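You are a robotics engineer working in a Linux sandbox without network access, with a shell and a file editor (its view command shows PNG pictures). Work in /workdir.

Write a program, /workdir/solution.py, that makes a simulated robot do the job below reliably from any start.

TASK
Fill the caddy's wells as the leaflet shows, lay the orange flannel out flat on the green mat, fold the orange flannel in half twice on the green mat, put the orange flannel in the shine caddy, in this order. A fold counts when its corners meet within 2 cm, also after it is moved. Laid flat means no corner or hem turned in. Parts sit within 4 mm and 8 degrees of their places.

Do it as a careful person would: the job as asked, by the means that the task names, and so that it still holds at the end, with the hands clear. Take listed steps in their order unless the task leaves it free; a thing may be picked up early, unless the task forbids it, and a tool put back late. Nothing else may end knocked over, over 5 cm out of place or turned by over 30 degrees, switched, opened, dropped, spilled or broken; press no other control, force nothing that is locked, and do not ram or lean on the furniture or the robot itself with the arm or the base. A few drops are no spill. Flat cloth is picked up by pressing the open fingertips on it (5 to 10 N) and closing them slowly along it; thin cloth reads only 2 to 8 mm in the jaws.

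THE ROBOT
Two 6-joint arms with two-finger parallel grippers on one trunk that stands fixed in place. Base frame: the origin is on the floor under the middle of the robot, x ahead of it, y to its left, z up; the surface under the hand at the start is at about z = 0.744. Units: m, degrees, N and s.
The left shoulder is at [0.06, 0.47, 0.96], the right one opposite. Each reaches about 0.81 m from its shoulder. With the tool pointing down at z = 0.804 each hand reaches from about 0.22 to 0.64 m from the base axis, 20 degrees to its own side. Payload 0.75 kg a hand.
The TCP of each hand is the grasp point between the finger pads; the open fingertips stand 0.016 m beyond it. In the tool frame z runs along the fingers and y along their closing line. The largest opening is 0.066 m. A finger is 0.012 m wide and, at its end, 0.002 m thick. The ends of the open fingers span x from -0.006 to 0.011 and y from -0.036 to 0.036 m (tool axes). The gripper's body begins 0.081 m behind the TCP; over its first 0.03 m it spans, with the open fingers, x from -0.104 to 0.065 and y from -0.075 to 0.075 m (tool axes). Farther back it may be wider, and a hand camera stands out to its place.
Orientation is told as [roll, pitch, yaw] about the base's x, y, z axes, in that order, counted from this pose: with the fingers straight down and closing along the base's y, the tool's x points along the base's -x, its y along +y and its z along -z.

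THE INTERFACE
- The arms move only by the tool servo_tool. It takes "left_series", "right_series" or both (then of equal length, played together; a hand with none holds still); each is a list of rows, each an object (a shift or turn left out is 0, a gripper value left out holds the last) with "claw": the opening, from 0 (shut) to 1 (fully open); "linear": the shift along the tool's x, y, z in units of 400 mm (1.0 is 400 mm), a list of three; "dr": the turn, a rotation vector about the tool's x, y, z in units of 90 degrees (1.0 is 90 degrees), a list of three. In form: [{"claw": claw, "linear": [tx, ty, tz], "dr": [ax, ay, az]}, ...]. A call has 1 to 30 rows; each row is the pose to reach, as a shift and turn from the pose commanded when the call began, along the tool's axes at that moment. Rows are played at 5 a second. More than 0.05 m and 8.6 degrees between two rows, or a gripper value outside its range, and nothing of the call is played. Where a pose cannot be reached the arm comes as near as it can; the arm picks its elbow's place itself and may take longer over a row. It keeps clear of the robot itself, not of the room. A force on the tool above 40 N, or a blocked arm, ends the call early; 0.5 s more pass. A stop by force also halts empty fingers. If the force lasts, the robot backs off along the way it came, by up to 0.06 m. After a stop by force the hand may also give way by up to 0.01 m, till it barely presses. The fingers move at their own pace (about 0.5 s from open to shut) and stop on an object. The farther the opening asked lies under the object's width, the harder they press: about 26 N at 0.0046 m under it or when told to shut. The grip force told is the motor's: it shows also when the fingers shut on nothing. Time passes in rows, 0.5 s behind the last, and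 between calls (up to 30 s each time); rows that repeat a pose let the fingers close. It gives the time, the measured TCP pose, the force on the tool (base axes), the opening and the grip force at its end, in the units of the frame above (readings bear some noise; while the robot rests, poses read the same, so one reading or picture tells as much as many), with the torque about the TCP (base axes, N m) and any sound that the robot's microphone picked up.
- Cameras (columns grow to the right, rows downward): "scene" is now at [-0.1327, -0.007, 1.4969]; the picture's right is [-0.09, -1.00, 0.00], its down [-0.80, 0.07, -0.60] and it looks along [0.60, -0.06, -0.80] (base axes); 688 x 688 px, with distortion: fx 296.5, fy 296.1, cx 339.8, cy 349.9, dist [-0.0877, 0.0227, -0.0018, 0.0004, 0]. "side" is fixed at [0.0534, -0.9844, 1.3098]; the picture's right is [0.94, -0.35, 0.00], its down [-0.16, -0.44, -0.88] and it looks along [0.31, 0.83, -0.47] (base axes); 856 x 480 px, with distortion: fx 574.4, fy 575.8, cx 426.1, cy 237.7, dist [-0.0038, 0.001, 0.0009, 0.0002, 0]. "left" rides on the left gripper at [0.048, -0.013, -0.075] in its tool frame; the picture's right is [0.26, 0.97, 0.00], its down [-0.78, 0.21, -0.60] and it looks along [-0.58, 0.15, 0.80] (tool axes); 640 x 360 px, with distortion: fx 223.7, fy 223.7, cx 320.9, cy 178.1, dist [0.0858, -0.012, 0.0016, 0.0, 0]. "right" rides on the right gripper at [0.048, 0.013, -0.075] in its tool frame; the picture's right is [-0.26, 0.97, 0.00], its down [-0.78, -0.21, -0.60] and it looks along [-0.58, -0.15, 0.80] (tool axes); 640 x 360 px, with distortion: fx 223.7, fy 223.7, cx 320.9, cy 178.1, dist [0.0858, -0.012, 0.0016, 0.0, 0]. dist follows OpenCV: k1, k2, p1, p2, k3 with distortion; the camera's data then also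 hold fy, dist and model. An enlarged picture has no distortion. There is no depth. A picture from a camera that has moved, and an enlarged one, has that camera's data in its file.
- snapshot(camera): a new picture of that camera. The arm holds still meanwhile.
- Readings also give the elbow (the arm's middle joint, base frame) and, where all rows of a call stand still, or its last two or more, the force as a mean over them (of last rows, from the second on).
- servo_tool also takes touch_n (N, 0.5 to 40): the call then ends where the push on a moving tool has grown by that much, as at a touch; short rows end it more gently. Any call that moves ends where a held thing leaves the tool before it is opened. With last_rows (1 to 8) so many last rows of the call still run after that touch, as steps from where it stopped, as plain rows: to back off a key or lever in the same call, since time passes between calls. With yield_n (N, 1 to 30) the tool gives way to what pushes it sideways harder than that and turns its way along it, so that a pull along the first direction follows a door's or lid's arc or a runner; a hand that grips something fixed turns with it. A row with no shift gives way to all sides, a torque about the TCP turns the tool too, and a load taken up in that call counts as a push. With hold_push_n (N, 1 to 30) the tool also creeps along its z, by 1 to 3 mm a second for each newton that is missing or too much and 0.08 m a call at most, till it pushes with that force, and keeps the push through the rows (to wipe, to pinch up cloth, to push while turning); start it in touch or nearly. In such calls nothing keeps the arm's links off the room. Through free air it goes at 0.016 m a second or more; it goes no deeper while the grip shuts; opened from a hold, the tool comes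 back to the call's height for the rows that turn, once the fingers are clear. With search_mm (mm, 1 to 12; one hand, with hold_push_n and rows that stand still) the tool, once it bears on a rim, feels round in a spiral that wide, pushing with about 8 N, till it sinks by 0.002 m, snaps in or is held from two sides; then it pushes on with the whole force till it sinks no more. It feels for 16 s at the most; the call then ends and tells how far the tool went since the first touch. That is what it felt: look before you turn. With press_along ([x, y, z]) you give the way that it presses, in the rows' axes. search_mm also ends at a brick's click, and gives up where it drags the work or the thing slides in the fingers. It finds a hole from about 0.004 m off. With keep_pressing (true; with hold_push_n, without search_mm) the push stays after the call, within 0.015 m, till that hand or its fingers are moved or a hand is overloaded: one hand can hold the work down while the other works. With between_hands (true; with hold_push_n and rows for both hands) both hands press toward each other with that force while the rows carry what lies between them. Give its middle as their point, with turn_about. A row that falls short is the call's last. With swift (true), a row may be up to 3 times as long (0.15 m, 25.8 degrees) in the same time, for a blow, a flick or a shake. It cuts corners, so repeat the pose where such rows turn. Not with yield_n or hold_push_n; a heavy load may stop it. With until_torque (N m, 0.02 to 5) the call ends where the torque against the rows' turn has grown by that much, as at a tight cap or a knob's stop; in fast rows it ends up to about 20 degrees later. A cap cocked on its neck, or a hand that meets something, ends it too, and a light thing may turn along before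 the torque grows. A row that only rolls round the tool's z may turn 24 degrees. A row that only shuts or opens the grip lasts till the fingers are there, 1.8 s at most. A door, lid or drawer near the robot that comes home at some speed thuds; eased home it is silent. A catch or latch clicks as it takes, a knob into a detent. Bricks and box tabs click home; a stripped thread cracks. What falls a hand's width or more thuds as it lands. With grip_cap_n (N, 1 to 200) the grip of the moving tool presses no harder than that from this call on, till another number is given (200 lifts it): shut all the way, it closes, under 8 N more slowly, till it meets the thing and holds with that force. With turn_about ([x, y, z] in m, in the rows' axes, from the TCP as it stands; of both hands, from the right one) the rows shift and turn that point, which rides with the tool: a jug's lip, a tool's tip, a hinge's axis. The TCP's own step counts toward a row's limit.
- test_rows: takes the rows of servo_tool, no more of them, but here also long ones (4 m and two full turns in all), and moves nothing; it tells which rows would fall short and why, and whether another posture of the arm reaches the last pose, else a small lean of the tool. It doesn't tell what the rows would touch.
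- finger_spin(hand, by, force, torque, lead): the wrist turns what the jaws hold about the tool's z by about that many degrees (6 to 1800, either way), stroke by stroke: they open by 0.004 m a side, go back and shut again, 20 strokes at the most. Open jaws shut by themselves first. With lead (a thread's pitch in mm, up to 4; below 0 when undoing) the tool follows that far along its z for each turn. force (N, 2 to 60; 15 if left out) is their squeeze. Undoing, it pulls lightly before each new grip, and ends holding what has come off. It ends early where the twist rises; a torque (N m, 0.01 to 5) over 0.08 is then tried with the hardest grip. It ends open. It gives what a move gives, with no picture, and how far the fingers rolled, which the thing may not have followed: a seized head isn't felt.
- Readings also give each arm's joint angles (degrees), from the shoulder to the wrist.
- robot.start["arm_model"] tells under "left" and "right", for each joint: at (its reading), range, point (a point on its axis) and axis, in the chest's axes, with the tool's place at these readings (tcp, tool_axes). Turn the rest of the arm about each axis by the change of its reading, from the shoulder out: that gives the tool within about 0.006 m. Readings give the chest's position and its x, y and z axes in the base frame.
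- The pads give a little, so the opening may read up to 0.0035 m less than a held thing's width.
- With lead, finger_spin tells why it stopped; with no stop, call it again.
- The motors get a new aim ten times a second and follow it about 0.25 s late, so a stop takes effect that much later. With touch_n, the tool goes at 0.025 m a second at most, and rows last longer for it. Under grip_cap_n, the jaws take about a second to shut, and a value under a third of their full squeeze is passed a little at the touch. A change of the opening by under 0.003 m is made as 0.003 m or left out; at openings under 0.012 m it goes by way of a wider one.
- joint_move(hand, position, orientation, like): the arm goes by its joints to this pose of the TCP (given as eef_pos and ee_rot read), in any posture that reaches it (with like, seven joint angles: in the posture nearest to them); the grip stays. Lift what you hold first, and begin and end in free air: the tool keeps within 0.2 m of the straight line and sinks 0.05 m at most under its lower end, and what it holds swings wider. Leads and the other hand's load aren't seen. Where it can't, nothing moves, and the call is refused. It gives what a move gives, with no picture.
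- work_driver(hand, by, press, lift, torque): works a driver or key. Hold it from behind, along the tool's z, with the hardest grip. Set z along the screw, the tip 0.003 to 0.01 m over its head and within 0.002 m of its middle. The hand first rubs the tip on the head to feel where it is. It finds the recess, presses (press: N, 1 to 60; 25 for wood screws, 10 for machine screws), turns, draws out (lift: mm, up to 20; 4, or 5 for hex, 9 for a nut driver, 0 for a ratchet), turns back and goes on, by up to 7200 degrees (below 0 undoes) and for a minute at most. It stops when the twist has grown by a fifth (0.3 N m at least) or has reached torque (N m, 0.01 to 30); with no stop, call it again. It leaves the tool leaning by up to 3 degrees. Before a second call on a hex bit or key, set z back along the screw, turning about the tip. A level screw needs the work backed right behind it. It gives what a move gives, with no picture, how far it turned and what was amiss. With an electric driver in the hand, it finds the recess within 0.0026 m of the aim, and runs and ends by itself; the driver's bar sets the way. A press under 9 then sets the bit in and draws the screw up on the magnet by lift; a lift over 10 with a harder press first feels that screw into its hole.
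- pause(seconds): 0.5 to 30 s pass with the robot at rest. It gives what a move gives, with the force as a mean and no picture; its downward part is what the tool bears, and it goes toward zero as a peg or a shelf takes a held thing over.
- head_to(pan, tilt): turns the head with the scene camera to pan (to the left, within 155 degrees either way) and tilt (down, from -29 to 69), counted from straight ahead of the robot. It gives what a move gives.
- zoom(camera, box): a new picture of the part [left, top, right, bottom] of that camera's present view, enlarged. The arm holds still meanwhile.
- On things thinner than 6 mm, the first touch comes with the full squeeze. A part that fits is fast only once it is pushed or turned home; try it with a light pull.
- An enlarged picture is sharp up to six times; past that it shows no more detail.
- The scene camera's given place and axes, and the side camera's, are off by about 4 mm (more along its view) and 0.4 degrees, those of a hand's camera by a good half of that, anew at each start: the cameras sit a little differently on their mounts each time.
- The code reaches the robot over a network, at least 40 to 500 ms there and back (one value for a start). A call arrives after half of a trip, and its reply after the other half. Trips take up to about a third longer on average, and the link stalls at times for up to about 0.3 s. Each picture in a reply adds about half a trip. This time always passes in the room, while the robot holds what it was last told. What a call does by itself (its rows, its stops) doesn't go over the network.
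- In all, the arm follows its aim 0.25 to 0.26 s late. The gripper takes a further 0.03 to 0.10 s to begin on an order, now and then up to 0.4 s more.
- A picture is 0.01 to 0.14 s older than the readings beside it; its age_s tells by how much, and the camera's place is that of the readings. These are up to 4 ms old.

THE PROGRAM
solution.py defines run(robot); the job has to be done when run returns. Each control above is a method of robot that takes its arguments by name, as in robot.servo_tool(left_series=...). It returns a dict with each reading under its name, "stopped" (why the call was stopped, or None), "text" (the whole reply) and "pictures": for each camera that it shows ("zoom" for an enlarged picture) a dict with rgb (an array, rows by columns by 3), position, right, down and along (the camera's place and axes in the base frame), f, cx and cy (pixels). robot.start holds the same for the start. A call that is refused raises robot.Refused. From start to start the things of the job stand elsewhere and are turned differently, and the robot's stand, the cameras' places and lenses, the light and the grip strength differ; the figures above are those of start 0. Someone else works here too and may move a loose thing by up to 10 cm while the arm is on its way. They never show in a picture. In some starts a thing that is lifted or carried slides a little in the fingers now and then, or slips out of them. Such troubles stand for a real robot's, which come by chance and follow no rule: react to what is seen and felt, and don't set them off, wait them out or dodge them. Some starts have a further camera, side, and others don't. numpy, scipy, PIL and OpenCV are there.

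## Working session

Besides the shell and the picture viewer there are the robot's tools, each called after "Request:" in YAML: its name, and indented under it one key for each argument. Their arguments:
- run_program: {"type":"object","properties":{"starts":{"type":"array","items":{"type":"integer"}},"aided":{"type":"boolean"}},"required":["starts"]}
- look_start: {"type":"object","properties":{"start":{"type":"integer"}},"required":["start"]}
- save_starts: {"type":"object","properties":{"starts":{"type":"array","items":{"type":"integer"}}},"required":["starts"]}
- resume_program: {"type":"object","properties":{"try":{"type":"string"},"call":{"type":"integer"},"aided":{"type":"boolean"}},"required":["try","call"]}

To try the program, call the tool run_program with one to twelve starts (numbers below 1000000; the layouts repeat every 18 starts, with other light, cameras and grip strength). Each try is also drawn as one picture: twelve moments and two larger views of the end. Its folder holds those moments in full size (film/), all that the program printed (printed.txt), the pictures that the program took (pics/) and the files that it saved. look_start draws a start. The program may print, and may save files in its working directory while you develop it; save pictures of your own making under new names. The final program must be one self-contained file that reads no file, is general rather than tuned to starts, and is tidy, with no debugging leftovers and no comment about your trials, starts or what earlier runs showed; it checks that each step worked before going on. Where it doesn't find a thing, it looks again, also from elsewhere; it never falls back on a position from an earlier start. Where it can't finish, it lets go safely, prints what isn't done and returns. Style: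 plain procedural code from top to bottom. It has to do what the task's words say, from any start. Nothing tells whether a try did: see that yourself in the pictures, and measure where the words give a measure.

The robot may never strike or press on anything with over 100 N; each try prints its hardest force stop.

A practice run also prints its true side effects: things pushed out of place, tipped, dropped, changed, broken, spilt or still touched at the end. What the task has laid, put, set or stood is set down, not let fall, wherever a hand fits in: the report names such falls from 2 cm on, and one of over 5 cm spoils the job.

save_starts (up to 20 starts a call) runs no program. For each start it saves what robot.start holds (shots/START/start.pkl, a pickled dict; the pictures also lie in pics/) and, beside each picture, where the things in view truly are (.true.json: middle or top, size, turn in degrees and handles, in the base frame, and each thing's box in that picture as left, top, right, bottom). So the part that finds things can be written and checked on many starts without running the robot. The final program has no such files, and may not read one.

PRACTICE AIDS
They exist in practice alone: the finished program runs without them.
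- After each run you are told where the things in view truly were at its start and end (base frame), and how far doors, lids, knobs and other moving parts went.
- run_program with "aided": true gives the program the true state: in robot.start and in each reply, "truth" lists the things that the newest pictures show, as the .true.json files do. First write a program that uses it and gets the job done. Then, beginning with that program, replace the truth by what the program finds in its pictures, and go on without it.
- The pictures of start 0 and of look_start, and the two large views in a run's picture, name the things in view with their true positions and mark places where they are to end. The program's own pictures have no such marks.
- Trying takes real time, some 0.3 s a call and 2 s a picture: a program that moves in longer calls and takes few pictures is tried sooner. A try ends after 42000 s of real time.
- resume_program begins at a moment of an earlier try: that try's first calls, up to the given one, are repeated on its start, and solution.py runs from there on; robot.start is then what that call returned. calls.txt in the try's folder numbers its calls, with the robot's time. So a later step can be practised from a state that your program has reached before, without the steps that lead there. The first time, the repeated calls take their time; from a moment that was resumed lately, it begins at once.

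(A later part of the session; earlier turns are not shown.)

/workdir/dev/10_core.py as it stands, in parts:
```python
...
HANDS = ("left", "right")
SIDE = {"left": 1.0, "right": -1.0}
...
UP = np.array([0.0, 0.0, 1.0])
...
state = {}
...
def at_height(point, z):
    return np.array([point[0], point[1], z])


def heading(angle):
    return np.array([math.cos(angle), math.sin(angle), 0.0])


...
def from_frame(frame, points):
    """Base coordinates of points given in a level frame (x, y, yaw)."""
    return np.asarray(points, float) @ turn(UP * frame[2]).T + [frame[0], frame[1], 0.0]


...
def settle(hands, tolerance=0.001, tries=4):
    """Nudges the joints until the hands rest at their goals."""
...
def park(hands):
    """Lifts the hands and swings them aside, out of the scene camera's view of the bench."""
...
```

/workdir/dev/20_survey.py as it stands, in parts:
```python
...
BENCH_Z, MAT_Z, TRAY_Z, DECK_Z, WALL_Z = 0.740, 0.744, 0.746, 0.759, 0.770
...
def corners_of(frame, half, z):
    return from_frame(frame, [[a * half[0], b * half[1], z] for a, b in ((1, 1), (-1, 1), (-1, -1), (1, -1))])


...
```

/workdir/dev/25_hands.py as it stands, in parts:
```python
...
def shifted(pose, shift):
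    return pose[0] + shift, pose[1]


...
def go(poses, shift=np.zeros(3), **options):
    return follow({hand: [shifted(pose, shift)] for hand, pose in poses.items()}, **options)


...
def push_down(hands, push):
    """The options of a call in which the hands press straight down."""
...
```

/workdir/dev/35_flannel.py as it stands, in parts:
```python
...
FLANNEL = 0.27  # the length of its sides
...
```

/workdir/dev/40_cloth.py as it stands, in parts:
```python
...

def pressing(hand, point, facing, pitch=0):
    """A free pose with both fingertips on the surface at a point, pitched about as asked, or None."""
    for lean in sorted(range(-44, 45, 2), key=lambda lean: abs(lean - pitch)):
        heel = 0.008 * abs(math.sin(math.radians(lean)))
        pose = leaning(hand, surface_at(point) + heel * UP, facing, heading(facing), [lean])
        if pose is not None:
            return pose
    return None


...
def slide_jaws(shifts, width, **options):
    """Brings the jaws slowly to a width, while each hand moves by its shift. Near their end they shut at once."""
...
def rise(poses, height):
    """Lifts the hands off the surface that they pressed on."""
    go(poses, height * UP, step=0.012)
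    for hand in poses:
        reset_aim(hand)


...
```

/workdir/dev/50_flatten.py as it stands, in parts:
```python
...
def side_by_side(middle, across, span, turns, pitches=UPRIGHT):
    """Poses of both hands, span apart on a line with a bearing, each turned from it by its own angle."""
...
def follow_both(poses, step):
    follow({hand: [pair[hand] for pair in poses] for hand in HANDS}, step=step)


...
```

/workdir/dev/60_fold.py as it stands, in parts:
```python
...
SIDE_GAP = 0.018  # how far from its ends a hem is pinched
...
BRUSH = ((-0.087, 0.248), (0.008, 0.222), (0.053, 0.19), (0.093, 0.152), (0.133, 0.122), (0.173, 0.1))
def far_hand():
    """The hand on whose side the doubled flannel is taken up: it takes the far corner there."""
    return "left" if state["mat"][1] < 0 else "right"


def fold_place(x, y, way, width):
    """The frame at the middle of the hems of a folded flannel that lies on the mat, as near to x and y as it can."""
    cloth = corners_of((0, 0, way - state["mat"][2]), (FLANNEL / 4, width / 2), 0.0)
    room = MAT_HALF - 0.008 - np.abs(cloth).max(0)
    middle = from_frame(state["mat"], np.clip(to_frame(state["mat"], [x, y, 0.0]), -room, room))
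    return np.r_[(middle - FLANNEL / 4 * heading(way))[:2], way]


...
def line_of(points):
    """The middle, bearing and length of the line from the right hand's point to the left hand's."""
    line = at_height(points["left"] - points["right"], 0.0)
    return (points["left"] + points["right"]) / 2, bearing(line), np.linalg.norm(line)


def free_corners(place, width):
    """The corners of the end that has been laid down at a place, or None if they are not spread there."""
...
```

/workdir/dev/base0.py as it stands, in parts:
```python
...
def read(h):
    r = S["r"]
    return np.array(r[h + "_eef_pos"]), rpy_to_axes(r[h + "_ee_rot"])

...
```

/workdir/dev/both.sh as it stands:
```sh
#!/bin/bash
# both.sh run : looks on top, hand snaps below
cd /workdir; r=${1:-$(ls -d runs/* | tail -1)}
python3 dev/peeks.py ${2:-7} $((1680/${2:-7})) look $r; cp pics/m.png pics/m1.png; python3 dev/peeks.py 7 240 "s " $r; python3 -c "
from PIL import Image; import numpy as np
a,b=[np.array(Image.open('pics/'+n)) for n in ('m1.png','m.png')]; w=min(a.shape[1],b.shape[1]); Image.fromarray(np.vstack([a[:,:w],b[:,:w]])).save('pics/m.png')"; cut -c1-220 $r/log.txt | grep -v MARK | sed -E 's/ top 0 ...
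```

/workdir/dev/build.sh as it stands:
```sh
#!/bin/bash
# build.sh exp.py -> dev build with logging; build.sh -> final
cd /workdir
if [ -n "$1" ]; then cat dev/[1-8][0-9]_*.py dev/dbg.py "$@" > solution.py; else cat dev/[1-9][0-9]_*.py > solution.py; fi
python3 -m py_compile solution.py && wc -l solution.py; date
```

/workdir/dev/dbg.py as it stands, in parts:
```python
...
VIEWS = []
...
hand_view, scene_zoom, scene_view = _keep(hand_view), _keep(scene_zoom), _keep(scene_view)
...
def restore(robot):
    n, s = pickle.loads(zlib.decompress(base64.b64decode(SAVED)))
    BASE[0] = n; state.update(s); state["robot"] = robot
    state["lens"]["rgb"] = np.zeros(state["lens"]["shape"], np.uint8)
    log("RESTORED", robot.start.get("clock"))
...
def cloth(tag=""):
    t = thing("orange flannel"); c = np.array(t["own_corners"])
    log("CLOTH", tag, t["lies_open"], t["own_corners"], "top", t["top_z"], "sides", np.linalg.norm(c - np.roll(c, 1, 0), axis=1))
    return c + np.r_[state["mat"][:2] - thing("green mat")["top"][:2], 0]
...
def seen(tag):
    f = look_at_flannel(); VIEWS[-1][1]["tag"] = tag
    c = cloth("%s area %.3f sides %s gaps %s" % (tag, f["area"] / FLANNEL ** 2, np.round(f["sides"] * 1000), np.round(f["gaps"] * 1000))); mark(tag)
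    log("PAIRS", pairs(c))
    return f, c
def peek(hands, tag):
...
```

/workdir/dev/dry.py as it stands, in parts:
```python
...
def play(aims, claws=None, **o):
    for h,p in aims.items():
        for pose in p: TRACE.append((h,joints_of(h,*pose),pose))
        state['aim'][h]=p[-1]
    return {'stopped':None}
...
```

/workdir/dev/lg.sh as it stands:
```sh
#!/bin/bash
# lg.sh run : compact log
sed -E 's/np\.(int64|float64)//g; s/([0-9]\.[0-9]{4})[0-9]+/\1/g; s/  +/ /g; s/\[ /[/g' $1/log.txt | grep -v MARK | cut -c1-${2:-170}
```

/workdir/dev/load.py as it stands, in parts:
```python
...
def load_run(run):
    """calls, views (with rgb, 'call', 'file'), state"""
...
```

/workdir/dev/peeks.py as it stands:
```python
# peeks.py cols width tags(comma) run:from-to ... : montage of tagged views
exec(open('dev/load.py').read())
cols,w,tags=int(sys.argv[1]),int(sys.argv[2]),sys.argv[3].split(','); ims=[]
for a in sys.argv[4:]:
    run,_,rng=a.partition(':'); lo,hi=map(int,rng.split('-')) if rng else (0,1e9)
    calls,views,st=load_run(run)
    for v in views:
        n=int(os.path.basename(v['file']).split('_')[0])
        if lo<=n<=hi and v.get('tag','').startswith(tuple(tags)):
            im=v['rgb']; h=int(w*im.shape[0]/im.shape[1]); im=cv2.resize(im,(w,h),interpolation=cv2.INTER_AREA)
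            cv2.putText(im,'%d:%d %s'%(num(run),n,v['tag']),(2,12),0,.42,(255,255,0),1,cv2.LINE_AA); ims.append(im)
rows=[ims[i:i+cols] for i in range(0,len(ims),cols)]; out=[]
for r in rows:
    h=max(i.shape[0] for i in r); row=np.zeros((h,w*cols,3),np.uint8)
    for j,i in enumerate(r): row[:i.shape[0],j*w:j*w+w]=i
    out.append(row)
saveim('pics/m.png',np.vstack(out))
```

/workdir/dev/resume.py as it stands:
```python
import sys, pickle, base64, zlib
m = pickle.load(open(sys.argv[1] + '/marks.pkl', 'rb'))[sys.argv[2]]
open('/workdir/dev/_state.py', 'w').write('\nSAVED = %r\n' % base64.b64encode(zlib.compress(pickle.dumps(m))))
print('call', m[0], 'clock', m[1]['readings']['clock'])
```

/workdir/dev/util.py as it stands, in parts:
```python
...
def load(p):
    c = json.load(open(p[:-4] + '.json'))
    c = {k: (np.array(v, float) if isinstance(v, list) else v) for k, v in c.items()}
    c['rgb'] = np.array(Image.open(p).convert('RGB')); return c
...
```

```bash
cd /workdir && R=$(ls -d runs/* | tail -1); cat dev/fl.sh; dev/both.sh $R 7 >/dev/null; dev/fl.sh $R " up |REFUSED|File|~|CLOTH 0"
```

```text
#!/bin/bash
# fl.sh run : fold log with corners
cd /workdir; r=${1:-$(ls -d runs/* | tail -1)}; dev/lg.sh $r 300 | grep -v -E "${2:-opened| up }" | sed -E 's/ top 0.*//; s/miss .*lean/lean/; s/array//g; s/area.*sides//'
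388 t678 RESTORED 678.6
390 t678 CLOTH look  [272. 273. 277. 273.] gaps [1. 3. 1. 0.] 0.98 [[0.233, 0.078, 0.747], [0.505, 0.074, 0.746], [0.502, -0.201, 0.747], [0.227, -0.193, 0.745]]
390 t678 PAIRS [271. 272. 275. 275. 385. 388.]
396 t691 push left [0.2589 0.064 0.7479] lean 14 Fz 10.7 w 0.0362 0.3
396 t691 push right [0.2584 -0.1715 0.7494] lean 14 Fz 10.4 w 0.0364 0.8
398 t696 shut left [0.2681 0.0598 0.7478] lean 14 Fz 9.9 w 0.0027 6.4
398 t696 shut right [0.2742 -0.1697 0.7492] lean 14 Fz 10.2 w 0.0027 5.5
406 t705 CLOTH hang 0.08 [[0.224, 0.083, 0.977], [0.23, 0.078, 0.756], [0.22, -0.192, 0.752], [0.22, -0.192, 0.974]] top 1.002 sides [0.275 0.2211 0.2702 0.222 ]
408 t708 FREE [-0.0014 0.1333 -0.0025 -0.1413] gap 0.003 [0.061 0.061 0.063] true [0.1686 0.1327 -0.0034 0.1335 -0.0037 -0.1405 0.1673 -0.1403]
409 t712 laid left [0.3539 0.0667 0.762 ] lean 14 Fz -4.4 w 0.0026 6.5
409 t712 laid right [0.3539 -0.1749 0.7609] lean 14 Fz 4.5 w 0.0026 5.2
411 t717 opened left [0.3454 0.0656 0.7494] lean 14 Fz 9.4 w 0.0439 0.0
411 t717 opened right [0.3421 -0.1744 0.7501] lean 14 Fz 8.7 w 0.0433 0.0
417 t726 CLOTH look fold1  [283. 150. 277. 155.] gaps [7. 2. 3. 2.] 0.54 [[0.312, 0.073, 0.747], [0.298, 0.083, 0.747], [0.272, -0.192, 0.748], [0.306, -0.196, 0.747]]
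417 t726 PAIRS [17. 34. 268. 269. 276. 279.]
423 t739 push left [0.4272 0.0532 0.7487] lean 0 Fz 13.7 w 0.0359 0.9
424 t739 push right [0.3163 0.064 0.7514] lean 34 Fz 11.3 w 0.036 0.3
427 t744 shut left [0.4312 0.0384 0.7487] lean 0 Fz 13.9 w 0.006 4.2
427 t744 shut right [0.3201 0.0563 0.7513] lean 34 Fz 10.8 w 0.0024 32.5
437 t755 push right [0.3175 0.0668 0.752 ] lean 34 Fz 13.1 w 0.0359 1.0
440 t760 shut right [0.3185 0.0597 0.7515] lean 34 Fz 12.8 w 0.0029 4.6
443 t762 Traceback (most recent call last):
 f(robot)
 assert second_fold(f); park(HANDS)
AssertionError
```

View /workdir/pics/m.png

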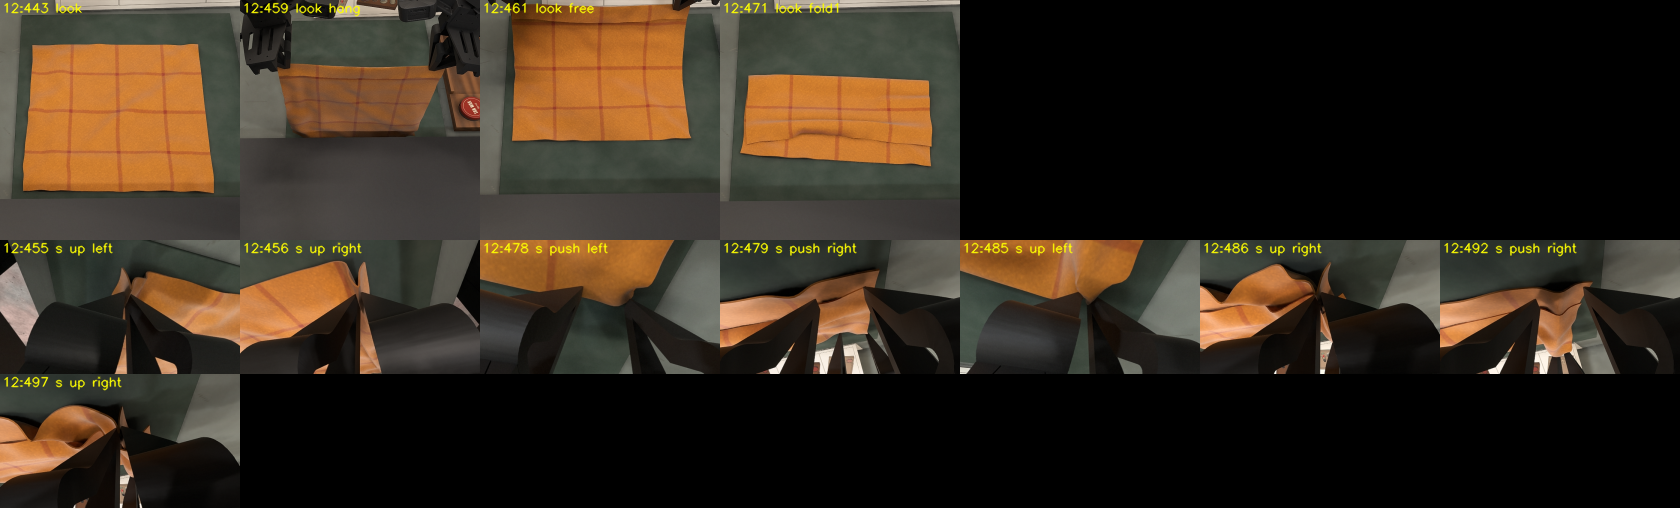

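```bash
cd /workdir && grep -n "grip_cap" dev/[1-9]*_*.py; python3 - <<'E'
exec(open('dev/load.py').read())
for r in ('runs/043_start12','runs/045_start12'):
    calls,views,st=load_run(r)
    for i,(n,a,rep) in enumerate(calls[6:13]):
        print(i,n,[round(x.get('claw',-1)*66,1) for x in a.get('left_series',[])],{k:v for k,v in a.items() if 'series' not in k and k!='press_along'},rep.get('left_grip_width'),rep.get('left_finger_force'),rep.get('right_grip_width'),rep.get('right_finger_force'), rep.get('clock'))
    print(calls[8][2]['text'][:600])
E
```

```text
0 servo_tool [-66, -66, -66] {} 0.0362 0.1 0.0362 0.1 689.3
1 servo_tool [-66, -66, -66] {'hold_push_n': 8.0} 0.0364 0.6 0.0362 0.8 690.7
2 servo_tool [32.4, 32.4, 28.3, 28.3, 24.3, 24.3, 20.2, 20.2, 16.2, 16.2, 12.1, 12.1, 0.0, 0.0] {'hold_push_n': 8.0} 0.0022 32.6 0.002 33.3 694.2
3 servo_tool [0.0] {} 0.0022 33.0 0.002 32.9 695.2
4 servo_tool [-66, -66, -66] {} 0.0022 33.1 0.002 33.3 696.5
5 joint_move [] {'hand': 'left', 'position': [0.2876339544455978, 0.04960504875547563, 0.7997558390430711], 'orientation': [3.0625956530318885, -15.137758625082123, -92.01783142193256], 'like': [59.9, 32.3, 0.0, 101.7, 9.4, 34.8, -39.3]} 0.0022 32.8 0.002 32.8 697.5
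6 joint_move [] {'hand': 'right', 'position': [0.2868453385983564, -0.168911080364981, 0.7958790162616743], 'orientation': [-2.075680577870778, -16.617550603763426, 91.40871626422664], 'like': [47.8, 19.0, 0.0, 126.0, 23.5, 25.4, -64.3]} 0.0022 32.8 0.002 33.4 698.5
clock: 694.2
left_eef_pos: [0.2683, 0.0521, 0.7611]
left_ee_rot: [1.5, -13.5, -92.5]
left_wrist_force: [-5.8, 5.9, 9.1]
left_ft_torque: [-0.04, 0.01, 0.17]
left_grip_width: 0.0022
left_finger_force: 32.6
left_joint angles: [61.1, 34.4, 0.0, 102.4, 11.0, 31.4, -40.1]
left_elbow: [0.166, 0.279, 1.1739]
right_eef_pos: [0.2774, -0.174, 0.7647]
right_ee_rot: [-0.9, -15.3, 91.8]
right_wrist_force: [-7.2, -3.2, 9.8]
right_ft_torque: [0.04, -0.02, -0.16]
right_grip_width: 0.002
right_finger_force: 33.3
right_joint angles: [48.4, 22.6, 0.0, 126.3, 27.5, 21.5, -68.1]
right_elbow: [0.173, -0.343, 1.214]

0 servo_tool [-66, -66, -66] {} 0.0362 0.0 0.0364 1.3 689.6
1 servo_tool [-66, -66, -66] {'hold_push_n': 8.0} 0.0362 0.3 0.0364 0.8 691.0
2 servo_tool [32.4, 32.4, 28.3, 28.3, 24.3, 24.3, 20.2, 20.2, 16.2, 16.2, 12.1, 12.1, 0.0, 0.0] {'hold_push_n': 8.0} 0.0027 7.2 0.0027 5.7 694.5
3 servo_tool [0.0] {} 0.0027 6.4 0.0027 5.5 695.5
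4 servo_tool [-66, -66, -66] {} 0.0026 6.9 0.0026 5.5 696.8
5 joint_move [] {'hand': 'left', 'position': [0.2876339544455978, 0.04960504875547563, 0.7997558390430711], 'orientation': [3.0625956530318885, -15.137758625082123, -92.01783142193256], 'like': [59.7, 32.1, 0.0, 102.1, 9.8, 34.3, -39.8]} 0.0026 6.6 0.0026 5.4 697.8
6 joint_move [] {'hand': 'right', 'position': [0.2868453385983564, -0.168911080364981, 0.7958790162616743], 'orientation': [-2.075680577870778, -16.617550603763426, 91.40871626422664], 'like': [47.7, 18.8, 0.0, 126.0, 23.4, 25.5, -63.8]} 0.0026 6.8 0.0026 6.0 698.8
clock: 694.5
left_eef_pos: [0.2689, 0.0534, 0.7609]
left_ee_rot: [1.3, -13.3, -92.3]
left_wrist_force: [-5.4, 6.0, 10.0]
left_ft_torque: [-0.04, 0.05, 0.17]
left_grip_width: 0.0027
left_finger_force: 7.2
left_joint angles: [60.9, 34.4, 0.0, 102.4, 11.1, 31.7, -40.1]
left_elbow: [0.1661, 0.2788, 1.174]
right_eef_pos: [0.2767, -0.1728, 0.7647]
right_ee_rot: [-0.8, -15.4, 91.7]
right_wrist_force: [-6.1, -4.1, 9.8]
right_ft_torque: [0.0, -0.04, -0.11]
right_grip_width: 0.0027
right_finger_force: 5.7
right_joint angles: [48.6, 22.6, 0.0, 126.2, 27.6, 21.6, -68.0]
right_elbow: [0.173, -0.3418, 1.214
```

```bash
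cd /workdir && grep -h -E "^\S+ \S+ +(shut|laid) " runs/0{2,3,4}*/log.txt | awk '{print $3,$(NF-1),$NF}' | awk '{k=($3<15)?"low":"high"; n[$1" "k]++; if(k=="low") s[$1]=s[$1]" "$2"/"$3} END{for(i in n) print i,n[i]; for(i in s) print i,s[i]}'; grep -l -E "shut .* w 0.00[0-9]+ [0-9]\.[0-9]$" runs/*/log.txt
```

```text
shut low 29
shut high 41
laid high 29
laid low 18
shut  0.0111/0.1 0.006/0.6 0.0024/14.5 0.0024/6.7 0.005/6.8 0.0059/4.1 0.0026/8.8 0.0036/8.6 0.0037/5.9 0.0029/7.5 0.0/3.7 0.0029/6.2 0.0031/8.8 0.0026/10.1 0.0027/6.3 0.0026/6.2 0.0024/6.9 0.0024/8.6 0.0041/11.0 0.0032/10.2 0.002/11.9 0.0027/5.8 0.0/3.5 0.0027/6.4 0.0027/5.5 0.0027/6.4 0.0027/5.5 0.006/4.2 0.0029/4.6
laid  0.0046/6.8 0.0026/9.3 0.0027/5.9 0.0027/5.8 0.0027/6.1 0.0027/7.8 0.0029/8.5 0.0029/8.3 0.0027/5.2 0.0029/8.6 0.0026/10.7 0.0026/5.9 0.0024/6.1 0.0032/11.4 0.0041/11.0 0.0031/8.4 0.0026/6.5 0.0026/5.2
runs/006_start16/log.txt
runs/007_start3/log.txt
runs/007_start7/log.txt
runs/009_start0/log.txt
runs/009_start1/log.txt
runs/009_start11/log.txt
runs/009_start12/log.txt
runs/009_start14/log.txt
runs/009_start16/log.txt
runs/009_start3/log.txt
runs/009_start5/log.txt
runs/009_start7/log.txt
runs/009_start9/log.txt
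runs/010_start12/log.txt
runs/014_start12/log.txt
runs/016_start12/log.txt
runs/018_start12/log.txt
runs/020_start12/log.txt
runs/023_start12/log.txt
runs/033_start1/log.txt
runs/033_start12/log.txt
runs/033_start9/log.txt
runs/034_start12/log.txt
runs/035_start12/log.txt
runs/036_start12/log.txt
runs/039_start12/log.txt
runs/044_start12/log.txt
runs/045_start12/log.txt
```

```bash
cd /workdir && cp dev/_state.py dev/_flat12.py && python3 dev/resume.py runs/044_start12 hanging && cat > dev/e27.py <<'E'

@guarded
def run(robot):
    restore(robot)
    place = fold_place(0.38, -0.05 * SIDE[far_hand()], state["mat"][2], FLANNEL)
    turns, pitches = {"left": math.pi, "right": 0.0}, {hand: 14 for hand in HANDS}
    width = 0.277; span, last = width - 2 * SIDE_GAP, place[2] + math.pi / 2
    def hem_grips(point, across):
        return {hand: pressing(hand, point + SIDE[hand] * span / 2 * heading(across), across + turns[hand], pitches[hand]) for hand in HANDS}
    def held_at(point, across):
        return side_by_side(point, across, span, turns, pitches)
    path = [held_at(from_frame(place, [reach, 0.0, MAT_Z + height]), last) for reach, height in BRUSH]
    go(path[0]); follow_both(path[1:], 0.06)
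    corners = free_corners(place, width)
    middle, across, _ = line_of(corners)
    ahead = heading(across - math.pi / 2)
    FLAP = 0.018
    follow_both([held_at(at_height(middle + (FLAP + reach) * ahead, MAT_Z + height), across)
                 for reach, height in ((0.085, 0.08), (0.035, 0.055), (0.0, 0.04))], 0.014)
    seen_zoom = lambda tag: (scene_zoom(corners_of([0.36, -0.055, 0], (0.17, 0.17), MAT_Z)), VIEWS[-1][1].update(tag="look " + tag), cloth(tag))
    seen_zoom("above")
    for h in HANDS: hand_view(h, (140, 30, 500, 270)); VIEWS[-1][1]["tag"] = "s above " + h
    poses = hem_grips(middle + FLAP * ahead, across)
    go(poses, 0.011 * UP, step=0.008); settle(HANDS, 0.001, 2)
    seen_zoom("down"); peek(HANDS, "laid")
    for h in HANDS: hand_view(h, (140, 30, 500, 270)); VIEWS[-1][1]["tag"] = "s down " + h
    go(poses, 0.011 * UP + 0.004 * ahead, step=0.002, jaws=0.024)
    seen_zoom("open"); peek(HANDS, "laid")
    for h in HANDS: hand_view(h, (140, 30, 500, 270)); VIEWS[-1][1]["tag"] = "s open " + h
    go(poses, 0.05 * UP + 0.004 * ahead, step=0.012)
    park(HANDS)
    seen("look fold1")
E
dev/build.sh dev/_state.py dev/e27.py
```

```text
call 402 clock 703.1
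2017 solution.py
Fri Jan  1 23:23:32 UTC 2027
```

Request:
resume_program:
  try: "044_start12"
  call: 402
  aided: true

```text
start 12: the program ran to its end; ended at 727 s after 21 calls; force stops 0; side effects: none; picture: runs/046_start12/film.png
truly, at the start (base frame, m): wax tin middle [0.24, 0.217, 0.753], turned 143.0 degrees; dauber middle [0.265, 0.424, 0.779], turned 169.0 degrees; cream jar middle [0.317, 0.267, 0.764], turned -90.0 degrees; edge dye bottle middle [0.333, 0.174, 0.777], turned -100.0 degrees; orange flannel middle [0.496, 0.279, 0.756], its own corners [[0.525, 0.268, 0.741], [0.498, 0.177, 0.741], [0.547, 0.194, 0.744], [0.43, 0.31, 0.741]], 29% lying open; green mat top [0.395, -0.085, 0.744], turned -90.0 degrees; caddy top [0.425, -0.41, 0.746], turned -90.0 degrees; steel shank middle [0.33, 0.523, 0.76], turned 0.0 degrees; heel dowel middle [0.423, 0.525, 0.769], turned 0.0 degrees; heel dowel middle [0.468, 0.525, 0.769], turned 0.0 degrees; cork filler middle [0.397, 0.586, 0.76], turned 0.0 degrees; rubber top piece middle [0.294, 0.585, 0.762], turned 0.0 degrees
truly, at the end (base frame, m): wax tin middle [0.28, -0.327, 0.759], turned 19.0 degrees; dauber middle [0.28, -0.39, 0.785], turned 131.0 degrees; cream jar middle [0.279, -0.447, 0.77], turned 111.0 degrees; edge dye bottle middle [0.279, -0.505, 0.783], turned 118.0 degrees; orange flannel middle [0.366, -0.058, 0.75], its own corners [[0.321, 0.076, 0.747], [0.309, 0.079, 0.747], [0.31, -0.194, 0.746], [0.314, -0.196, 0.747]], 45% lying open; green mat top [0.395, -0.085, 0.744], turned -90.0 degrees; caddy top [0.424, -0.41, 0.746], turned -90.0 degrees; rubber top piece middle [0.294, 0.585, 0.762], turned 0.0 degrees; dark heel lift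 middle [0.294, 0.673, 0.761], turned 0.0 degrees; dark heel lift middle [0.394, 0.673, 0.761], turned 0.0 degrees; cork filler middle [0.397, 0.586, 0.76], turned 0.0 degrees; steel shank middle [0.33, 0.523, 0.76], turned 0.0 degrees; parts board middle [0.395, 0.665, 0.756], turned -90.0 degrees; heel dowel middle [0.423, 0.525, 0.769], turned 0.0 degrees; leather sole middle [0.395, 0.773, 0.768], turned 0.0 degrees; heel dowel middle [0.468, 0.525, 0.769], turned 0.0 degrees
```

```bash
cd /workdir && R=$(ls -d runs/* | tail -1); dev/both.sh $R 6 >/dev/null; dev/fl.sh $R " up |REFUSED|File|~|CLOTH 0"
```

```text
402 t703 RESTORED 703.1
405 t707 FREE [-0.0002 0.1327 -0.0015 -0.1409] gap 0.002 [0.061 0.061 0.063] true [0.1696 0.1327 -0.0014 0.1345 -0.0037 -0.1405 0.1663 -0.1413]
407 t711 CLOTH above 0.44 [[0.327, 0.078, 0.768], [0.314, 0.079, 0.747], [0.31, -0.195, 0.75], [0.324, -0.198, 0.767]]
413 t716 CLOTH down 0.45 [[0.322, 0.078, 0.747], [0.309, 0.079, 0.748], [0.31, -0.194, 0.745], [0.318, -0.196, 0.746]]
413 t716 laid left [0.3305 0.0667 0.7554] lean 14 Fz -3.1 w 0.0026 6.5
413 t716 laid right [0.3302 -0.1746 0.7588] lean 14 Fz -4.6 w 0.0026 6.0
417 t718 CLOTH open 0.45 [[0.318, 0.076, 0.747], [0.309, 0.079, 0.746], [0.31, -0.194, 0.745], [0.315, -0.195, 0.747]]
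417 t718 laid left [0.3346 0.067 0.756 ] lean 14 Fz 2.6 w 0.0238 0.1
417 t718 laid right [0.3344 -0.1738 0.7581] lean 14 Fz 2.6 w 0.024 0.2
423 t726 CLOTH look fold1  [278. 127. 280. 126.] gaps [7. 1. 7. 1.] 0.45 [[0.321, 0.076, 0.747], [0.309, 0.079, 0.747], [0.31, -0.194, 0.746], [0.314, -0.196, 0.747]]
423 t726 PAIRS [5. 12. 270. 272. 273. 275.]
```

View /workdir/pics/m.png

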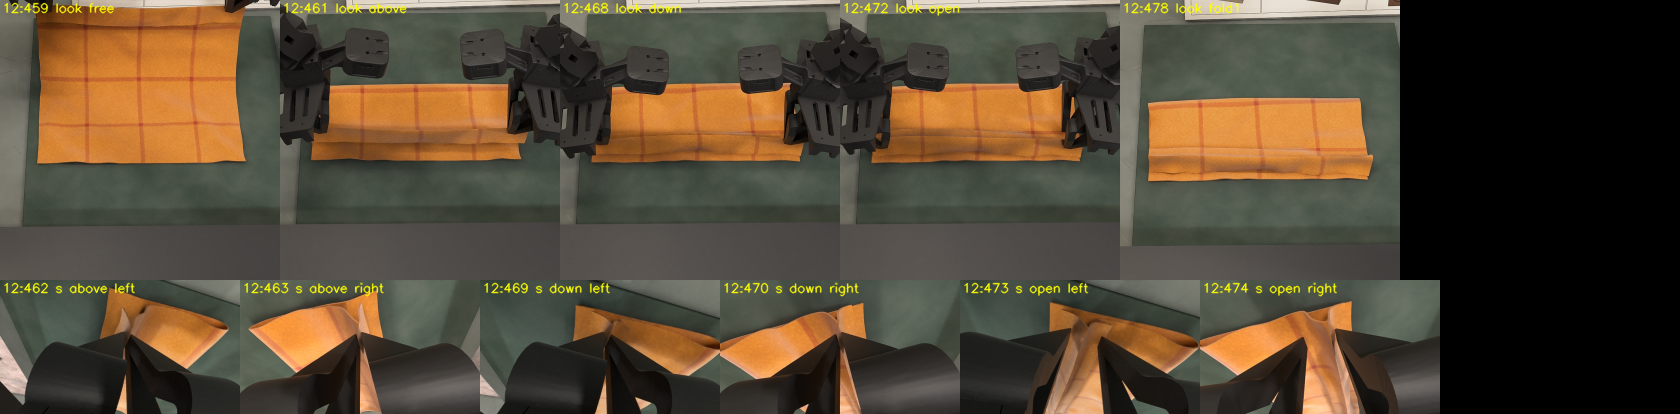

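```bash
cd /workdir && python3 - <<'E'
s=open('dev/e27.py').read()
s=s.replace("FLAP = 0.018","FLAP = 0.028")
i=s.index('    seen_zoom("above")')
s=s[:i]+'''    poses = hem_grips(middle + FLAP * ahead, across)
    go(poses, 0.012 * UP, step=0.008); settle(HANDS, 0.001, 2)
    go(poses, 0.005 * UP, step=0.004)
    play({hand: [state["aim"][hand]] * 4 for hand in HANDS}, **push_down(HANDS, 1.5))
    seen_zoom("down"); peek(HANDS, "laid")
    for h in HANDS: hand_view(h, (140, 30, 500, 270)); VIEWS[-1][1]["tag"] = "s down " + h
    slide_jaws({h: np.zeros(3) for h in HANDS}, 0.03, **push_down(HANDS, 1.5))
    seen_zoom("open"); peek(HANDS, "laid")
    for h in HANDS: hand_view(h, (140, 30, 500, 270)); VIEWS[-1][1]["tag"] = "s open " + h
    rise(poses, 0.04)
    park(HANDS)
    seen("look fold1")
'''
open('dev/e27.py','w').write(s)
E
dev/build.sh dev/_state.py dev/e27.py
```

```text
2017 solution.py
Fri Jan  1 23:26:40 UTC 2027
```

Request:
resume_program:
  try: "044_start12"
  call: 402
  aided: true

```text
start 12: the program ran to its end; ended at 732 s after 22 calls; force stops 0; side effects: none; picture: runs/047_start12/film.png
truly, at the start (base frame, m): wax tin middle [0.24, 0.217, 0.753], turned 143.0 degrees; dauber middle [0.265, 0.424, 0.779], turned 169.0 degrees; cream jar middle [0.317, 0.267, 0.764], turned -90.0 degrees; edge dye bottle middle [0.333, 0.174, 0.777], turned -100.0 degrees; orange flannel middle [0.496, 0.279, 0.756], its own corners [[0.525, 0.268, 0.741], [0.498, 0.177, 0.741], [0.547, 0.194, 0.744], [0.43, 0.31, 0.741]], 29% lying open; green mat top [0.395, -0.085, 0.744], turned -90.0 degrees; caddy top [0.425, -0.41, 0.746], turned -90.0 degrees; steel shank middle [0.33, 0.523, 0.76], turned 0.0 degrees; heel dowel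 middle [0.423, 0.525, 0.769], turned 0.0 degrees; heel dowel middle [0.468, 0.525, 0.769], turned 0.0 degrees; cork filler middle [0.397, 0.586, 0.76], turned 0.0 degrees; rubber top piece middle [0.294, 0.585, 0.762], turned 0.0 degrees
truly, at the end (base frame, m): wax tin middle [0.28, -0.327, 0.759], turned 19.0 degrees; dauber middle [0.28, -0.39, 0.785], turned 131.0 degrees; cream jar middle [0.279, -0.447, 0.77], turned 111.0 degrees; edge dye bottle middle [0.279, -0.505, 0.783], turned 118.0 degrees; orange flannel middle [0.373, -0.058, 0.748], its own corners [[0.324, 0.078, 0.747], [0.319, 0.082, 0.746], [0.309, -0.194, 0.747], [0.311, -0.196, 0.747]], 46% lying open; green mat top [0.395, -0.085, 0.744], turned -90.0 degrees; caddy top [0.424, -0.41, 0.746], turned -90.0 degrees; rubber top piece middle [0.294, 0.585, 0.762], turned 0.0 degrees; dark heel lift middle [0.294, 0.673, 0.761], turned 0.0 degrees; dark heel lift middle [0.394, 0.673, 0.761], turned 0.0 degrees; cork filler middle [0.397, 0.586, 0.76], turned 0.0 degrees; steel shank middle [0.33, 0.523, 0.76], turned 0.0 degrees; parts board middle [0.395, 0.665, 0.756], turned -90.0 degrees; heel dowel middle [0.423, 0.525, 0.769], turned 0.0 degrees; leather sole middle [0.395, 0.773, 0.768], turned 0.0 degrees; heel dowel middle [0.468, 0.525, 0.769], turned 0.0 degrees
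```

```bash
cd /workdir && R=$(ls -d runs/* | tail -1); dev/both.sh $R 4 >/dev/null; dev/fl.sh $R " up |REFUSED|File|~|CLOTH 0"
```

```text
402 t703 RESTORED 703.1
405 t707 FREE [0.0003 0.1328 -0.0018 -0.1408] gap 0.002 [0.061 0.061 0.063] true [0.1696 0.1327 -0.0014 0.1345 -0.0037 -0.1405 0.1663 -0.1413]
412 t717 CLOTH down 0.47 [[0.331, 0.077, 0.746], [0.309, 0.078, 0.749], [0.31, -0.194, 0.748], [0.324, -0.197, 0.746]]
412 t717 laid left [0.3412 0.0665 0.75 ] lean 14 Fz 6.7 w 0.0026 6.7
412 t717 laid right [0.338 -0.1746 0.7501] lean 14 Fz 6.8 w 0.0026 5.4
416 t721 CLOTH open 0.46 [[0.326, 0.077, 0.746], [0.318, 0.08, 0.745], [0.309, -0.195, 0.745], [0.313, -0.198, 0.746]]
416 t721 laid left [0.3392 0.0665 0.7498] lean 14 Fz 5.7 w 0.0298 0.1
416 t721 laid right [0.339 -0.1762 0.7501] lean 14 Fz 4.7 w 0.0298 0.0
424 t731 CLOTH look fold1  [276. 123. 280. 133.] gaps [0. 4. 5. 1.] 0.46 [[0.324, 0.078, 0.747], [0.319, 0.082, 0.746], [0.309, -0.194, 0.747], [0.311, -0.196, 0.747]]
424 t731 PAIRS [3. 6. 272. 274. 276. 278.]
```

View /workdir/pics/m.png

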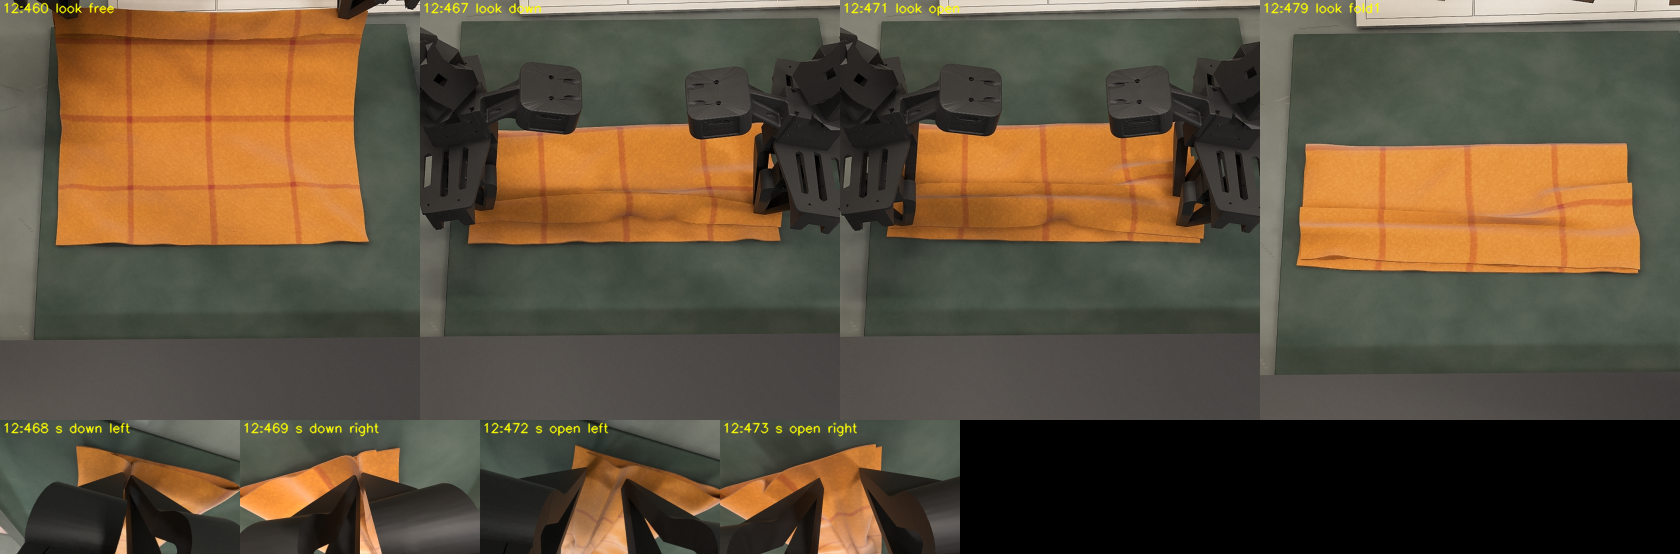

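```bash
cd /workdir && python3 - <<'E'
s=open('dev/e27.py').read()
s=s.replace("FLAP = 0.028","FLAP = 0.014").replace("push_down(HANDS, 1.5)","push_down(HANDS, 8.0)")
s=s.replace("slide_jaws({h: np.zeros(3) for h in HANDS}, 0.03,","slide_jaws({h: -0.03 * ahead for h in HANDS}, 0.034,")
s=s.replace("rise(poses, 0.04)","rise({h: shifted(p, -0.02 * ahead) for h, p in poses.items()}, 0.04)")
open('dev/e27.py','w').write(s)
E
dev/build.sh dev/_state.py dev/e27.py
```

```text
2017 solution.py
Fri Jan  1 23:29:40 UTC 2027
```

Request:
resume_program:
  try: "044_start12"
  call: 402
  aided: true

```text
start 12: the program ran to its end; ended at 732 s after 22 calls; force stops 0; side effects: none; picture: runs/048_start12/film.png
truly, at the start (base frame, m): wax tin middle [0.24, 0.217, 0.753], turned 143.0 degrees; dauber middle [0.265, 0.424, 0.779], turned 169.0 degrees; cream jar middle [0.317, 0.267, 0.764], turned -90.0 degrees; edge dye bottle middle [0.333, 0.174, 0.777], turned -100.0 degrees; orange flannel middle [0.496, 0.279, 0.756], its own corners [[0.525, 0.268, 0.741], [0.498, 0.177, 0.741], [0.547, 0.194, 0.744], [0.43, 0.31, 0.741]], 29% lying open; green mat top [0.395, -0.085, 0.744], turned -90.0 degrees; caddy top [0.425, -0.41, 0.746], turned -90.0 degrees; steel shank middle [0.33, 0.523, 0.76], turned 0.0 degrees; heel dowel middle [0.423, 0.525, 0.769], turned 0.0 degrees; heel dowel middle [0.468, 0.525, 0.769], turned 0.0 degrees; cork filler middle [0.397, 0.586, 0.76], turned 0.0 degrees; rubber top piece middle [0.294, 0.585, 0.762], turned 0.0 degrees
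truly, at the end (base frame, m): wax tin middle [0.28, -0.327, 0.759], turned 19.0 degrees; dauber middle [0.28, -0.39, 0.785], turned 131.0 degrees; cream jar middle [0.279, -0.447, 0.77], turned 111.0 degrees; edge dye bottle middle [0.279, -0.505, 0.783], turned 118.0 degrees; orange flannel middle [0.351, -0.06, 0.749], its own corners [[0.289, 0.075, 0.745], [0.309, 0.079, 0.747], [0.283, -0.19, 0.745], [0.28, -0.194, 0.746]], 47% lying open; green mat top [0.395, -0.085, 0.744], turned -90.0 degrees; caddy top [0.424, -0.41, 0.746], turned -90.0 degrees; rubber top piece middle [0.294, 0.585, 0.762], turned 0.0 degrees; dark heel lift middle [0.294, 0.673, 0.761], turned 0.0 degrees; dark heel lift middle [0.394, 0.673, 0.761], turned 0.0 degrees; cork filler middle [0.397, 0.586, 0.76], turned 0.0 degrees; steel shank middle [0.33, 0.523, 0.76], turned 0.0 degrees; parts board middle [0.395, 0.665, 0.756], turned -90.0 degrees; heel dowel middle [0.423, 0.525, 0.769], turned 0.0 degrees; leather sole middle [0.395, 0.773, 0.768], turned 0.0 degrees; heel dowel middle [0.468, 0.525, 0.769], turned 0.0 degrees
```

```bash
cd /workdir && R=$(ls -d runs/* | tail -1); dev/both.sh $R 4 >/dev/null; dev/fl.sh $R " up |REFUSED|File|~|CLOTH 0"
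```

```text
402 t703 RESTORED 703.1
405 t707 FREE [-0.0002 0.1325 -0.0015 -0.1407] gap 0.002 [0.061 0.062 0.063] true [0.1696 0.1327 -0.0014 0.1345 -0.0037 -0.1405 0.1663 -0.1413]
412 t717 CLOTH down 0.43 [[0.316, 0.078, 0.746], [0.307, 0.078, 0.745], [0.311, -0.193, 0.745], [0.311, -0.195, 0.746]]
412 t717 laid left [0.3258 0.0667 0.7494] lean 14 Fz 13.8 w 0.0026 6.6
412 t717 laid right [0.3254 -0.1743 0.7498] lean 14 Fz 13.9 w 0.0026 5.7
416 t721 CLOTH open 0.47 [[0.293, 0.076, 0.745], [0.31, 0.077, 0.745], [0.283, -0.191, 0.744], [0.28, -0.194, 0.746]]
416 t721 laid left [0.3131 0.0659 0.7487] lean 14 Fz 9.6 w 0.0342 1.5
416 t721 laid right [0.3088 -0.1734 0.7503] lean 14 Fz 9.4 w 0.0337 0.0
424 t731 CLOTH look fold1  [281. 138. 277. 130.] gaps [7. 4. 1. 5.] 0.47 [[0.289, 0.075, 0.745], [0.309, 0.079, 0.747], [0.283, -0.19, 0.745], [0.28, -0.194, 0.746]]
424 t731 PAIRS [5. 20. 265. 269. 270. 275.]
```

View /workdir/pics/m.png

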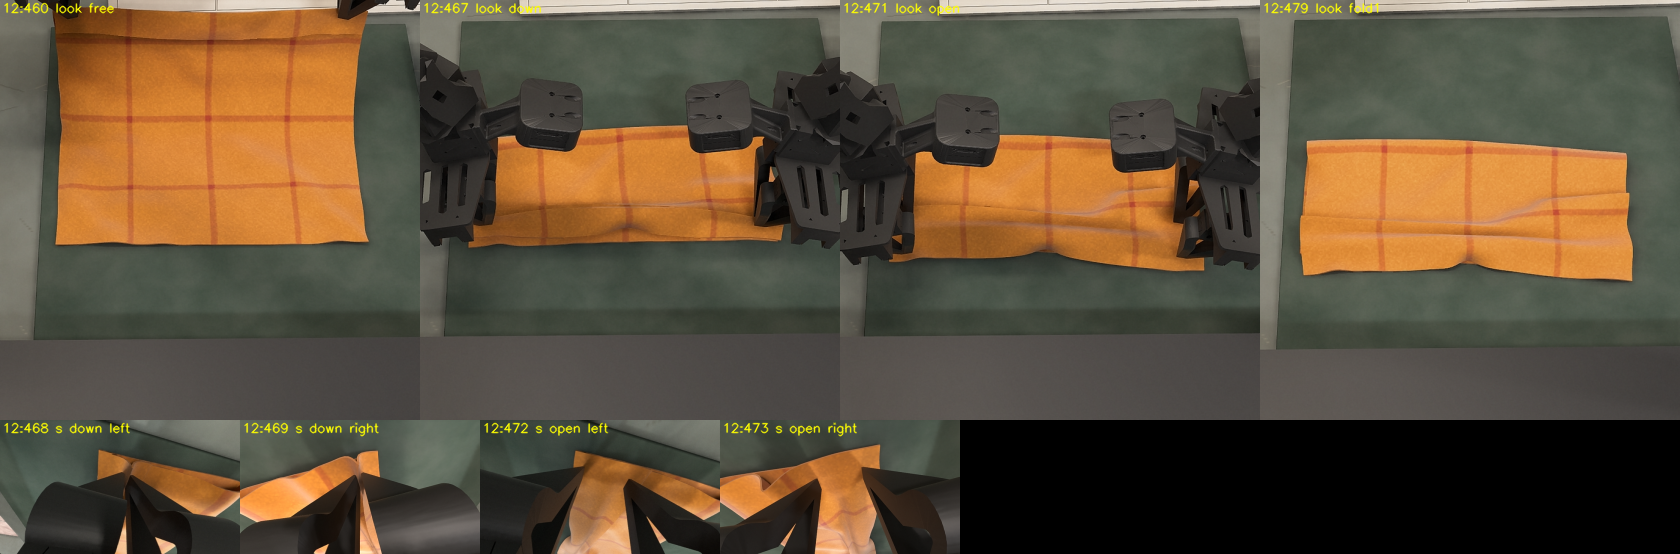

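```bash
cd /workdir && python3 - <<'E'
s=open('dev/40_cloth.py').read()
s=s.replace("def pressing(hand, point, facing, pitch=0):","def pressing(hand, point, facing, pitch=0, tilt=np.zeros(3)):").replace("heading(facing), [lean])","heading(facing), [lean], tilt)")
open('dev/40_cloth.py','w').write(s)
s=open('dev/e27.py').read()
s=s.replace("across + turns[hand], pitches[hand]) for","across + turns[hand], pitches[hand], 4 * heading(across - math.pi / 2)) for")
s=s.replace("((0.085, 0.08), (0.035, 0.055), (0.0, 0.04))], 0.014)","((0.1, 0.07), (0.05, 0.038), (0.02, 0.026), (0.0, 0.021))], 0.014)")
s=s.replace("go(poses, 0.012 * UP, step=0.008); settle(HANDS, 0.001, 2)","go(poses, 0.02 * UP, step=0.008); settle(HANDS, 0.001, 2)")
open('dev/e27.py','w').write(s)
E
dev/build.sh dev/_state.py dev/e27.py
```

```text
2017 solution.py
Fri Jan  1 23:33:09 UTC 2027
```

Request:
resume_program:
  try: "044_start12"
  call: 402
  aided: true

```text
start 12: the program ran to its end; ended at 732 s after 22 calls; force stops 0; side effects: none; picture: runs/049_start12/film.png
truly, at the start (base frame, m): wax tin middle [0.24, 0.217, 0.753], turned 143.0 degrees; dauber middle [0.265, 0.424, 0.779], turned 169.0 degrees; cream jar middle [0.317, 0.267, 0.764], turned -90.0 degrees; edge dye bottle middle [0.333, 0.174, 0.777], turned -100.0 degrees; orange flannel middle [0.496, 0.279, 0.756], its own corners [[0.525, 0.268, 0.741], [0.498, 0.177, 0.741], [0.547, 0.194, 0.744], [0.43, 0.31, 0.741]], 29% lying open; green mat top [0.395, -0.085, 0.744], turned -90.0 degrees; caddy top [0.425, -0.41, 0.746], turned -90.0 degrees; steel shank middle [0.33, 0.523, 0.76], turned 0.0 degrees; heel dowel middle [0.423, 0.525, 0.769], turned 0.0 degrees; heel dowel middle [0.468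, 0.525, 0.769], turned 0.0 degrees; cork filler middle [0.397, 0.586, 0.76], turned 0.0 degrees; rubber top piece middle [0.294, 0.585, 0.762], turned 0.0 degrees
truly, at the end (base frame, m): wax tin middle [0.28, -0.327, 0.759], turned 19.0 degrees; dauber middle [0.28, -0.39, 0.785], turned 131.0 degrees; cream jar middle [0.279, -0.447, 0.77], turned 111.0 degrees; edge dye bottle middle [0.279, -0.505, 0.783], turned 118.0 degrees; orange flannel middle [0.34, -0.062, 0.749], its own corners [[0.289, 0.074, 0.747], [0.284, 0.078, 0.745], [0.27, -0.196, 0.747], [0.278, -0.196, 0.749]], 47% lying open; green mat top [0.395, -0.085, 0.744], turned -90.0 degrees; caddy top [0.424, -0.41, 0.746], turned -90.0 degrees; rubber top piece middle [0.294, 0.585, 0.762], turned 0.0 degrees; dark heel lift middle [0.294, 0.673, 0.761], turned 0.0 degrees; dark heel lift middle [0.394, 0.673, 0.761], turned 0.0 degrees; cork filler middle [0.397, 0.586, 0.76], turned 0.0 degrees; steel shank middle [0.33, 0.523, 0.76], turned 0.0 degrees; parts board middle [0.395, 0.665, 0.756], turned -90.0 degrees; heel dowel middle [0.423, 0.525, 0.769], turned 0.0 degrees; leather sole middle [0.395, 0.773, 0.768], turned 0.0 degrees; heel dowel middle [0.468, 0.525, 0.769], turned 0.0 degrees
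```

```bash
cd /workdir && R=$(ls -d runs/* | tail -1); dev/both.sh $R 4 >/dev/null; dev/fl.sh $R " up |REFUSED|File|~|CLOTH 0"
```

```text
402 t703 RESTORED 703.1
405 t707 FREE [0.0023 0.1343 -0.0016 -0.1403] gap 0.003 [0.06 0.061 0.063] true [0.1696 0.1327 -0.0004 0.1345 -0.0037 -0.1405 0.1663 -0.1403]
412 t717 CLOTH down 0.45 [[0.32, 0.076, 0.745], [0.314, 0.077, 0.744], [0.305, -0.194, 0.746], [0.316, -0.194, 0.747]]
412 t717 laid left [0.3275 0.067 0.749 ] lean 15 Fz 12.5 w 0.0026 6.1
412 t717 laid right [0.3289 -0.1701 0.7497] lean 15 Fz 14.7 w 0.0027 5.6
416 t721 CLOTH open 0.46 [[0.286, 0.073, 0.745], [0.286, 0.074, 0.744], [0.273, -0.188, 0.745], [0.284, -0.189, 0.746]]
416 t721 laid left [0.3134 0.0648 0.7505] lean 15 Fz 11.3 w 0.033 0.0
416 t721 laid right [0.313 -0.167 0.7519] lean 15 Fz 11.1 w 0.0335 0.1
424 t731 CLOTH look fold1  [279. 131. 279. 129.] gaps [1. 3. 1. 0.] 0.47 [[0.289, 0.074, 0.747], [0.284, 0.078, 0.745], [0.27, -0.196, 0.747], [0.278, -0.196, 0.749]]
424 t731 PAIRS [7. 8. 270. 271. 274. 274.]
```

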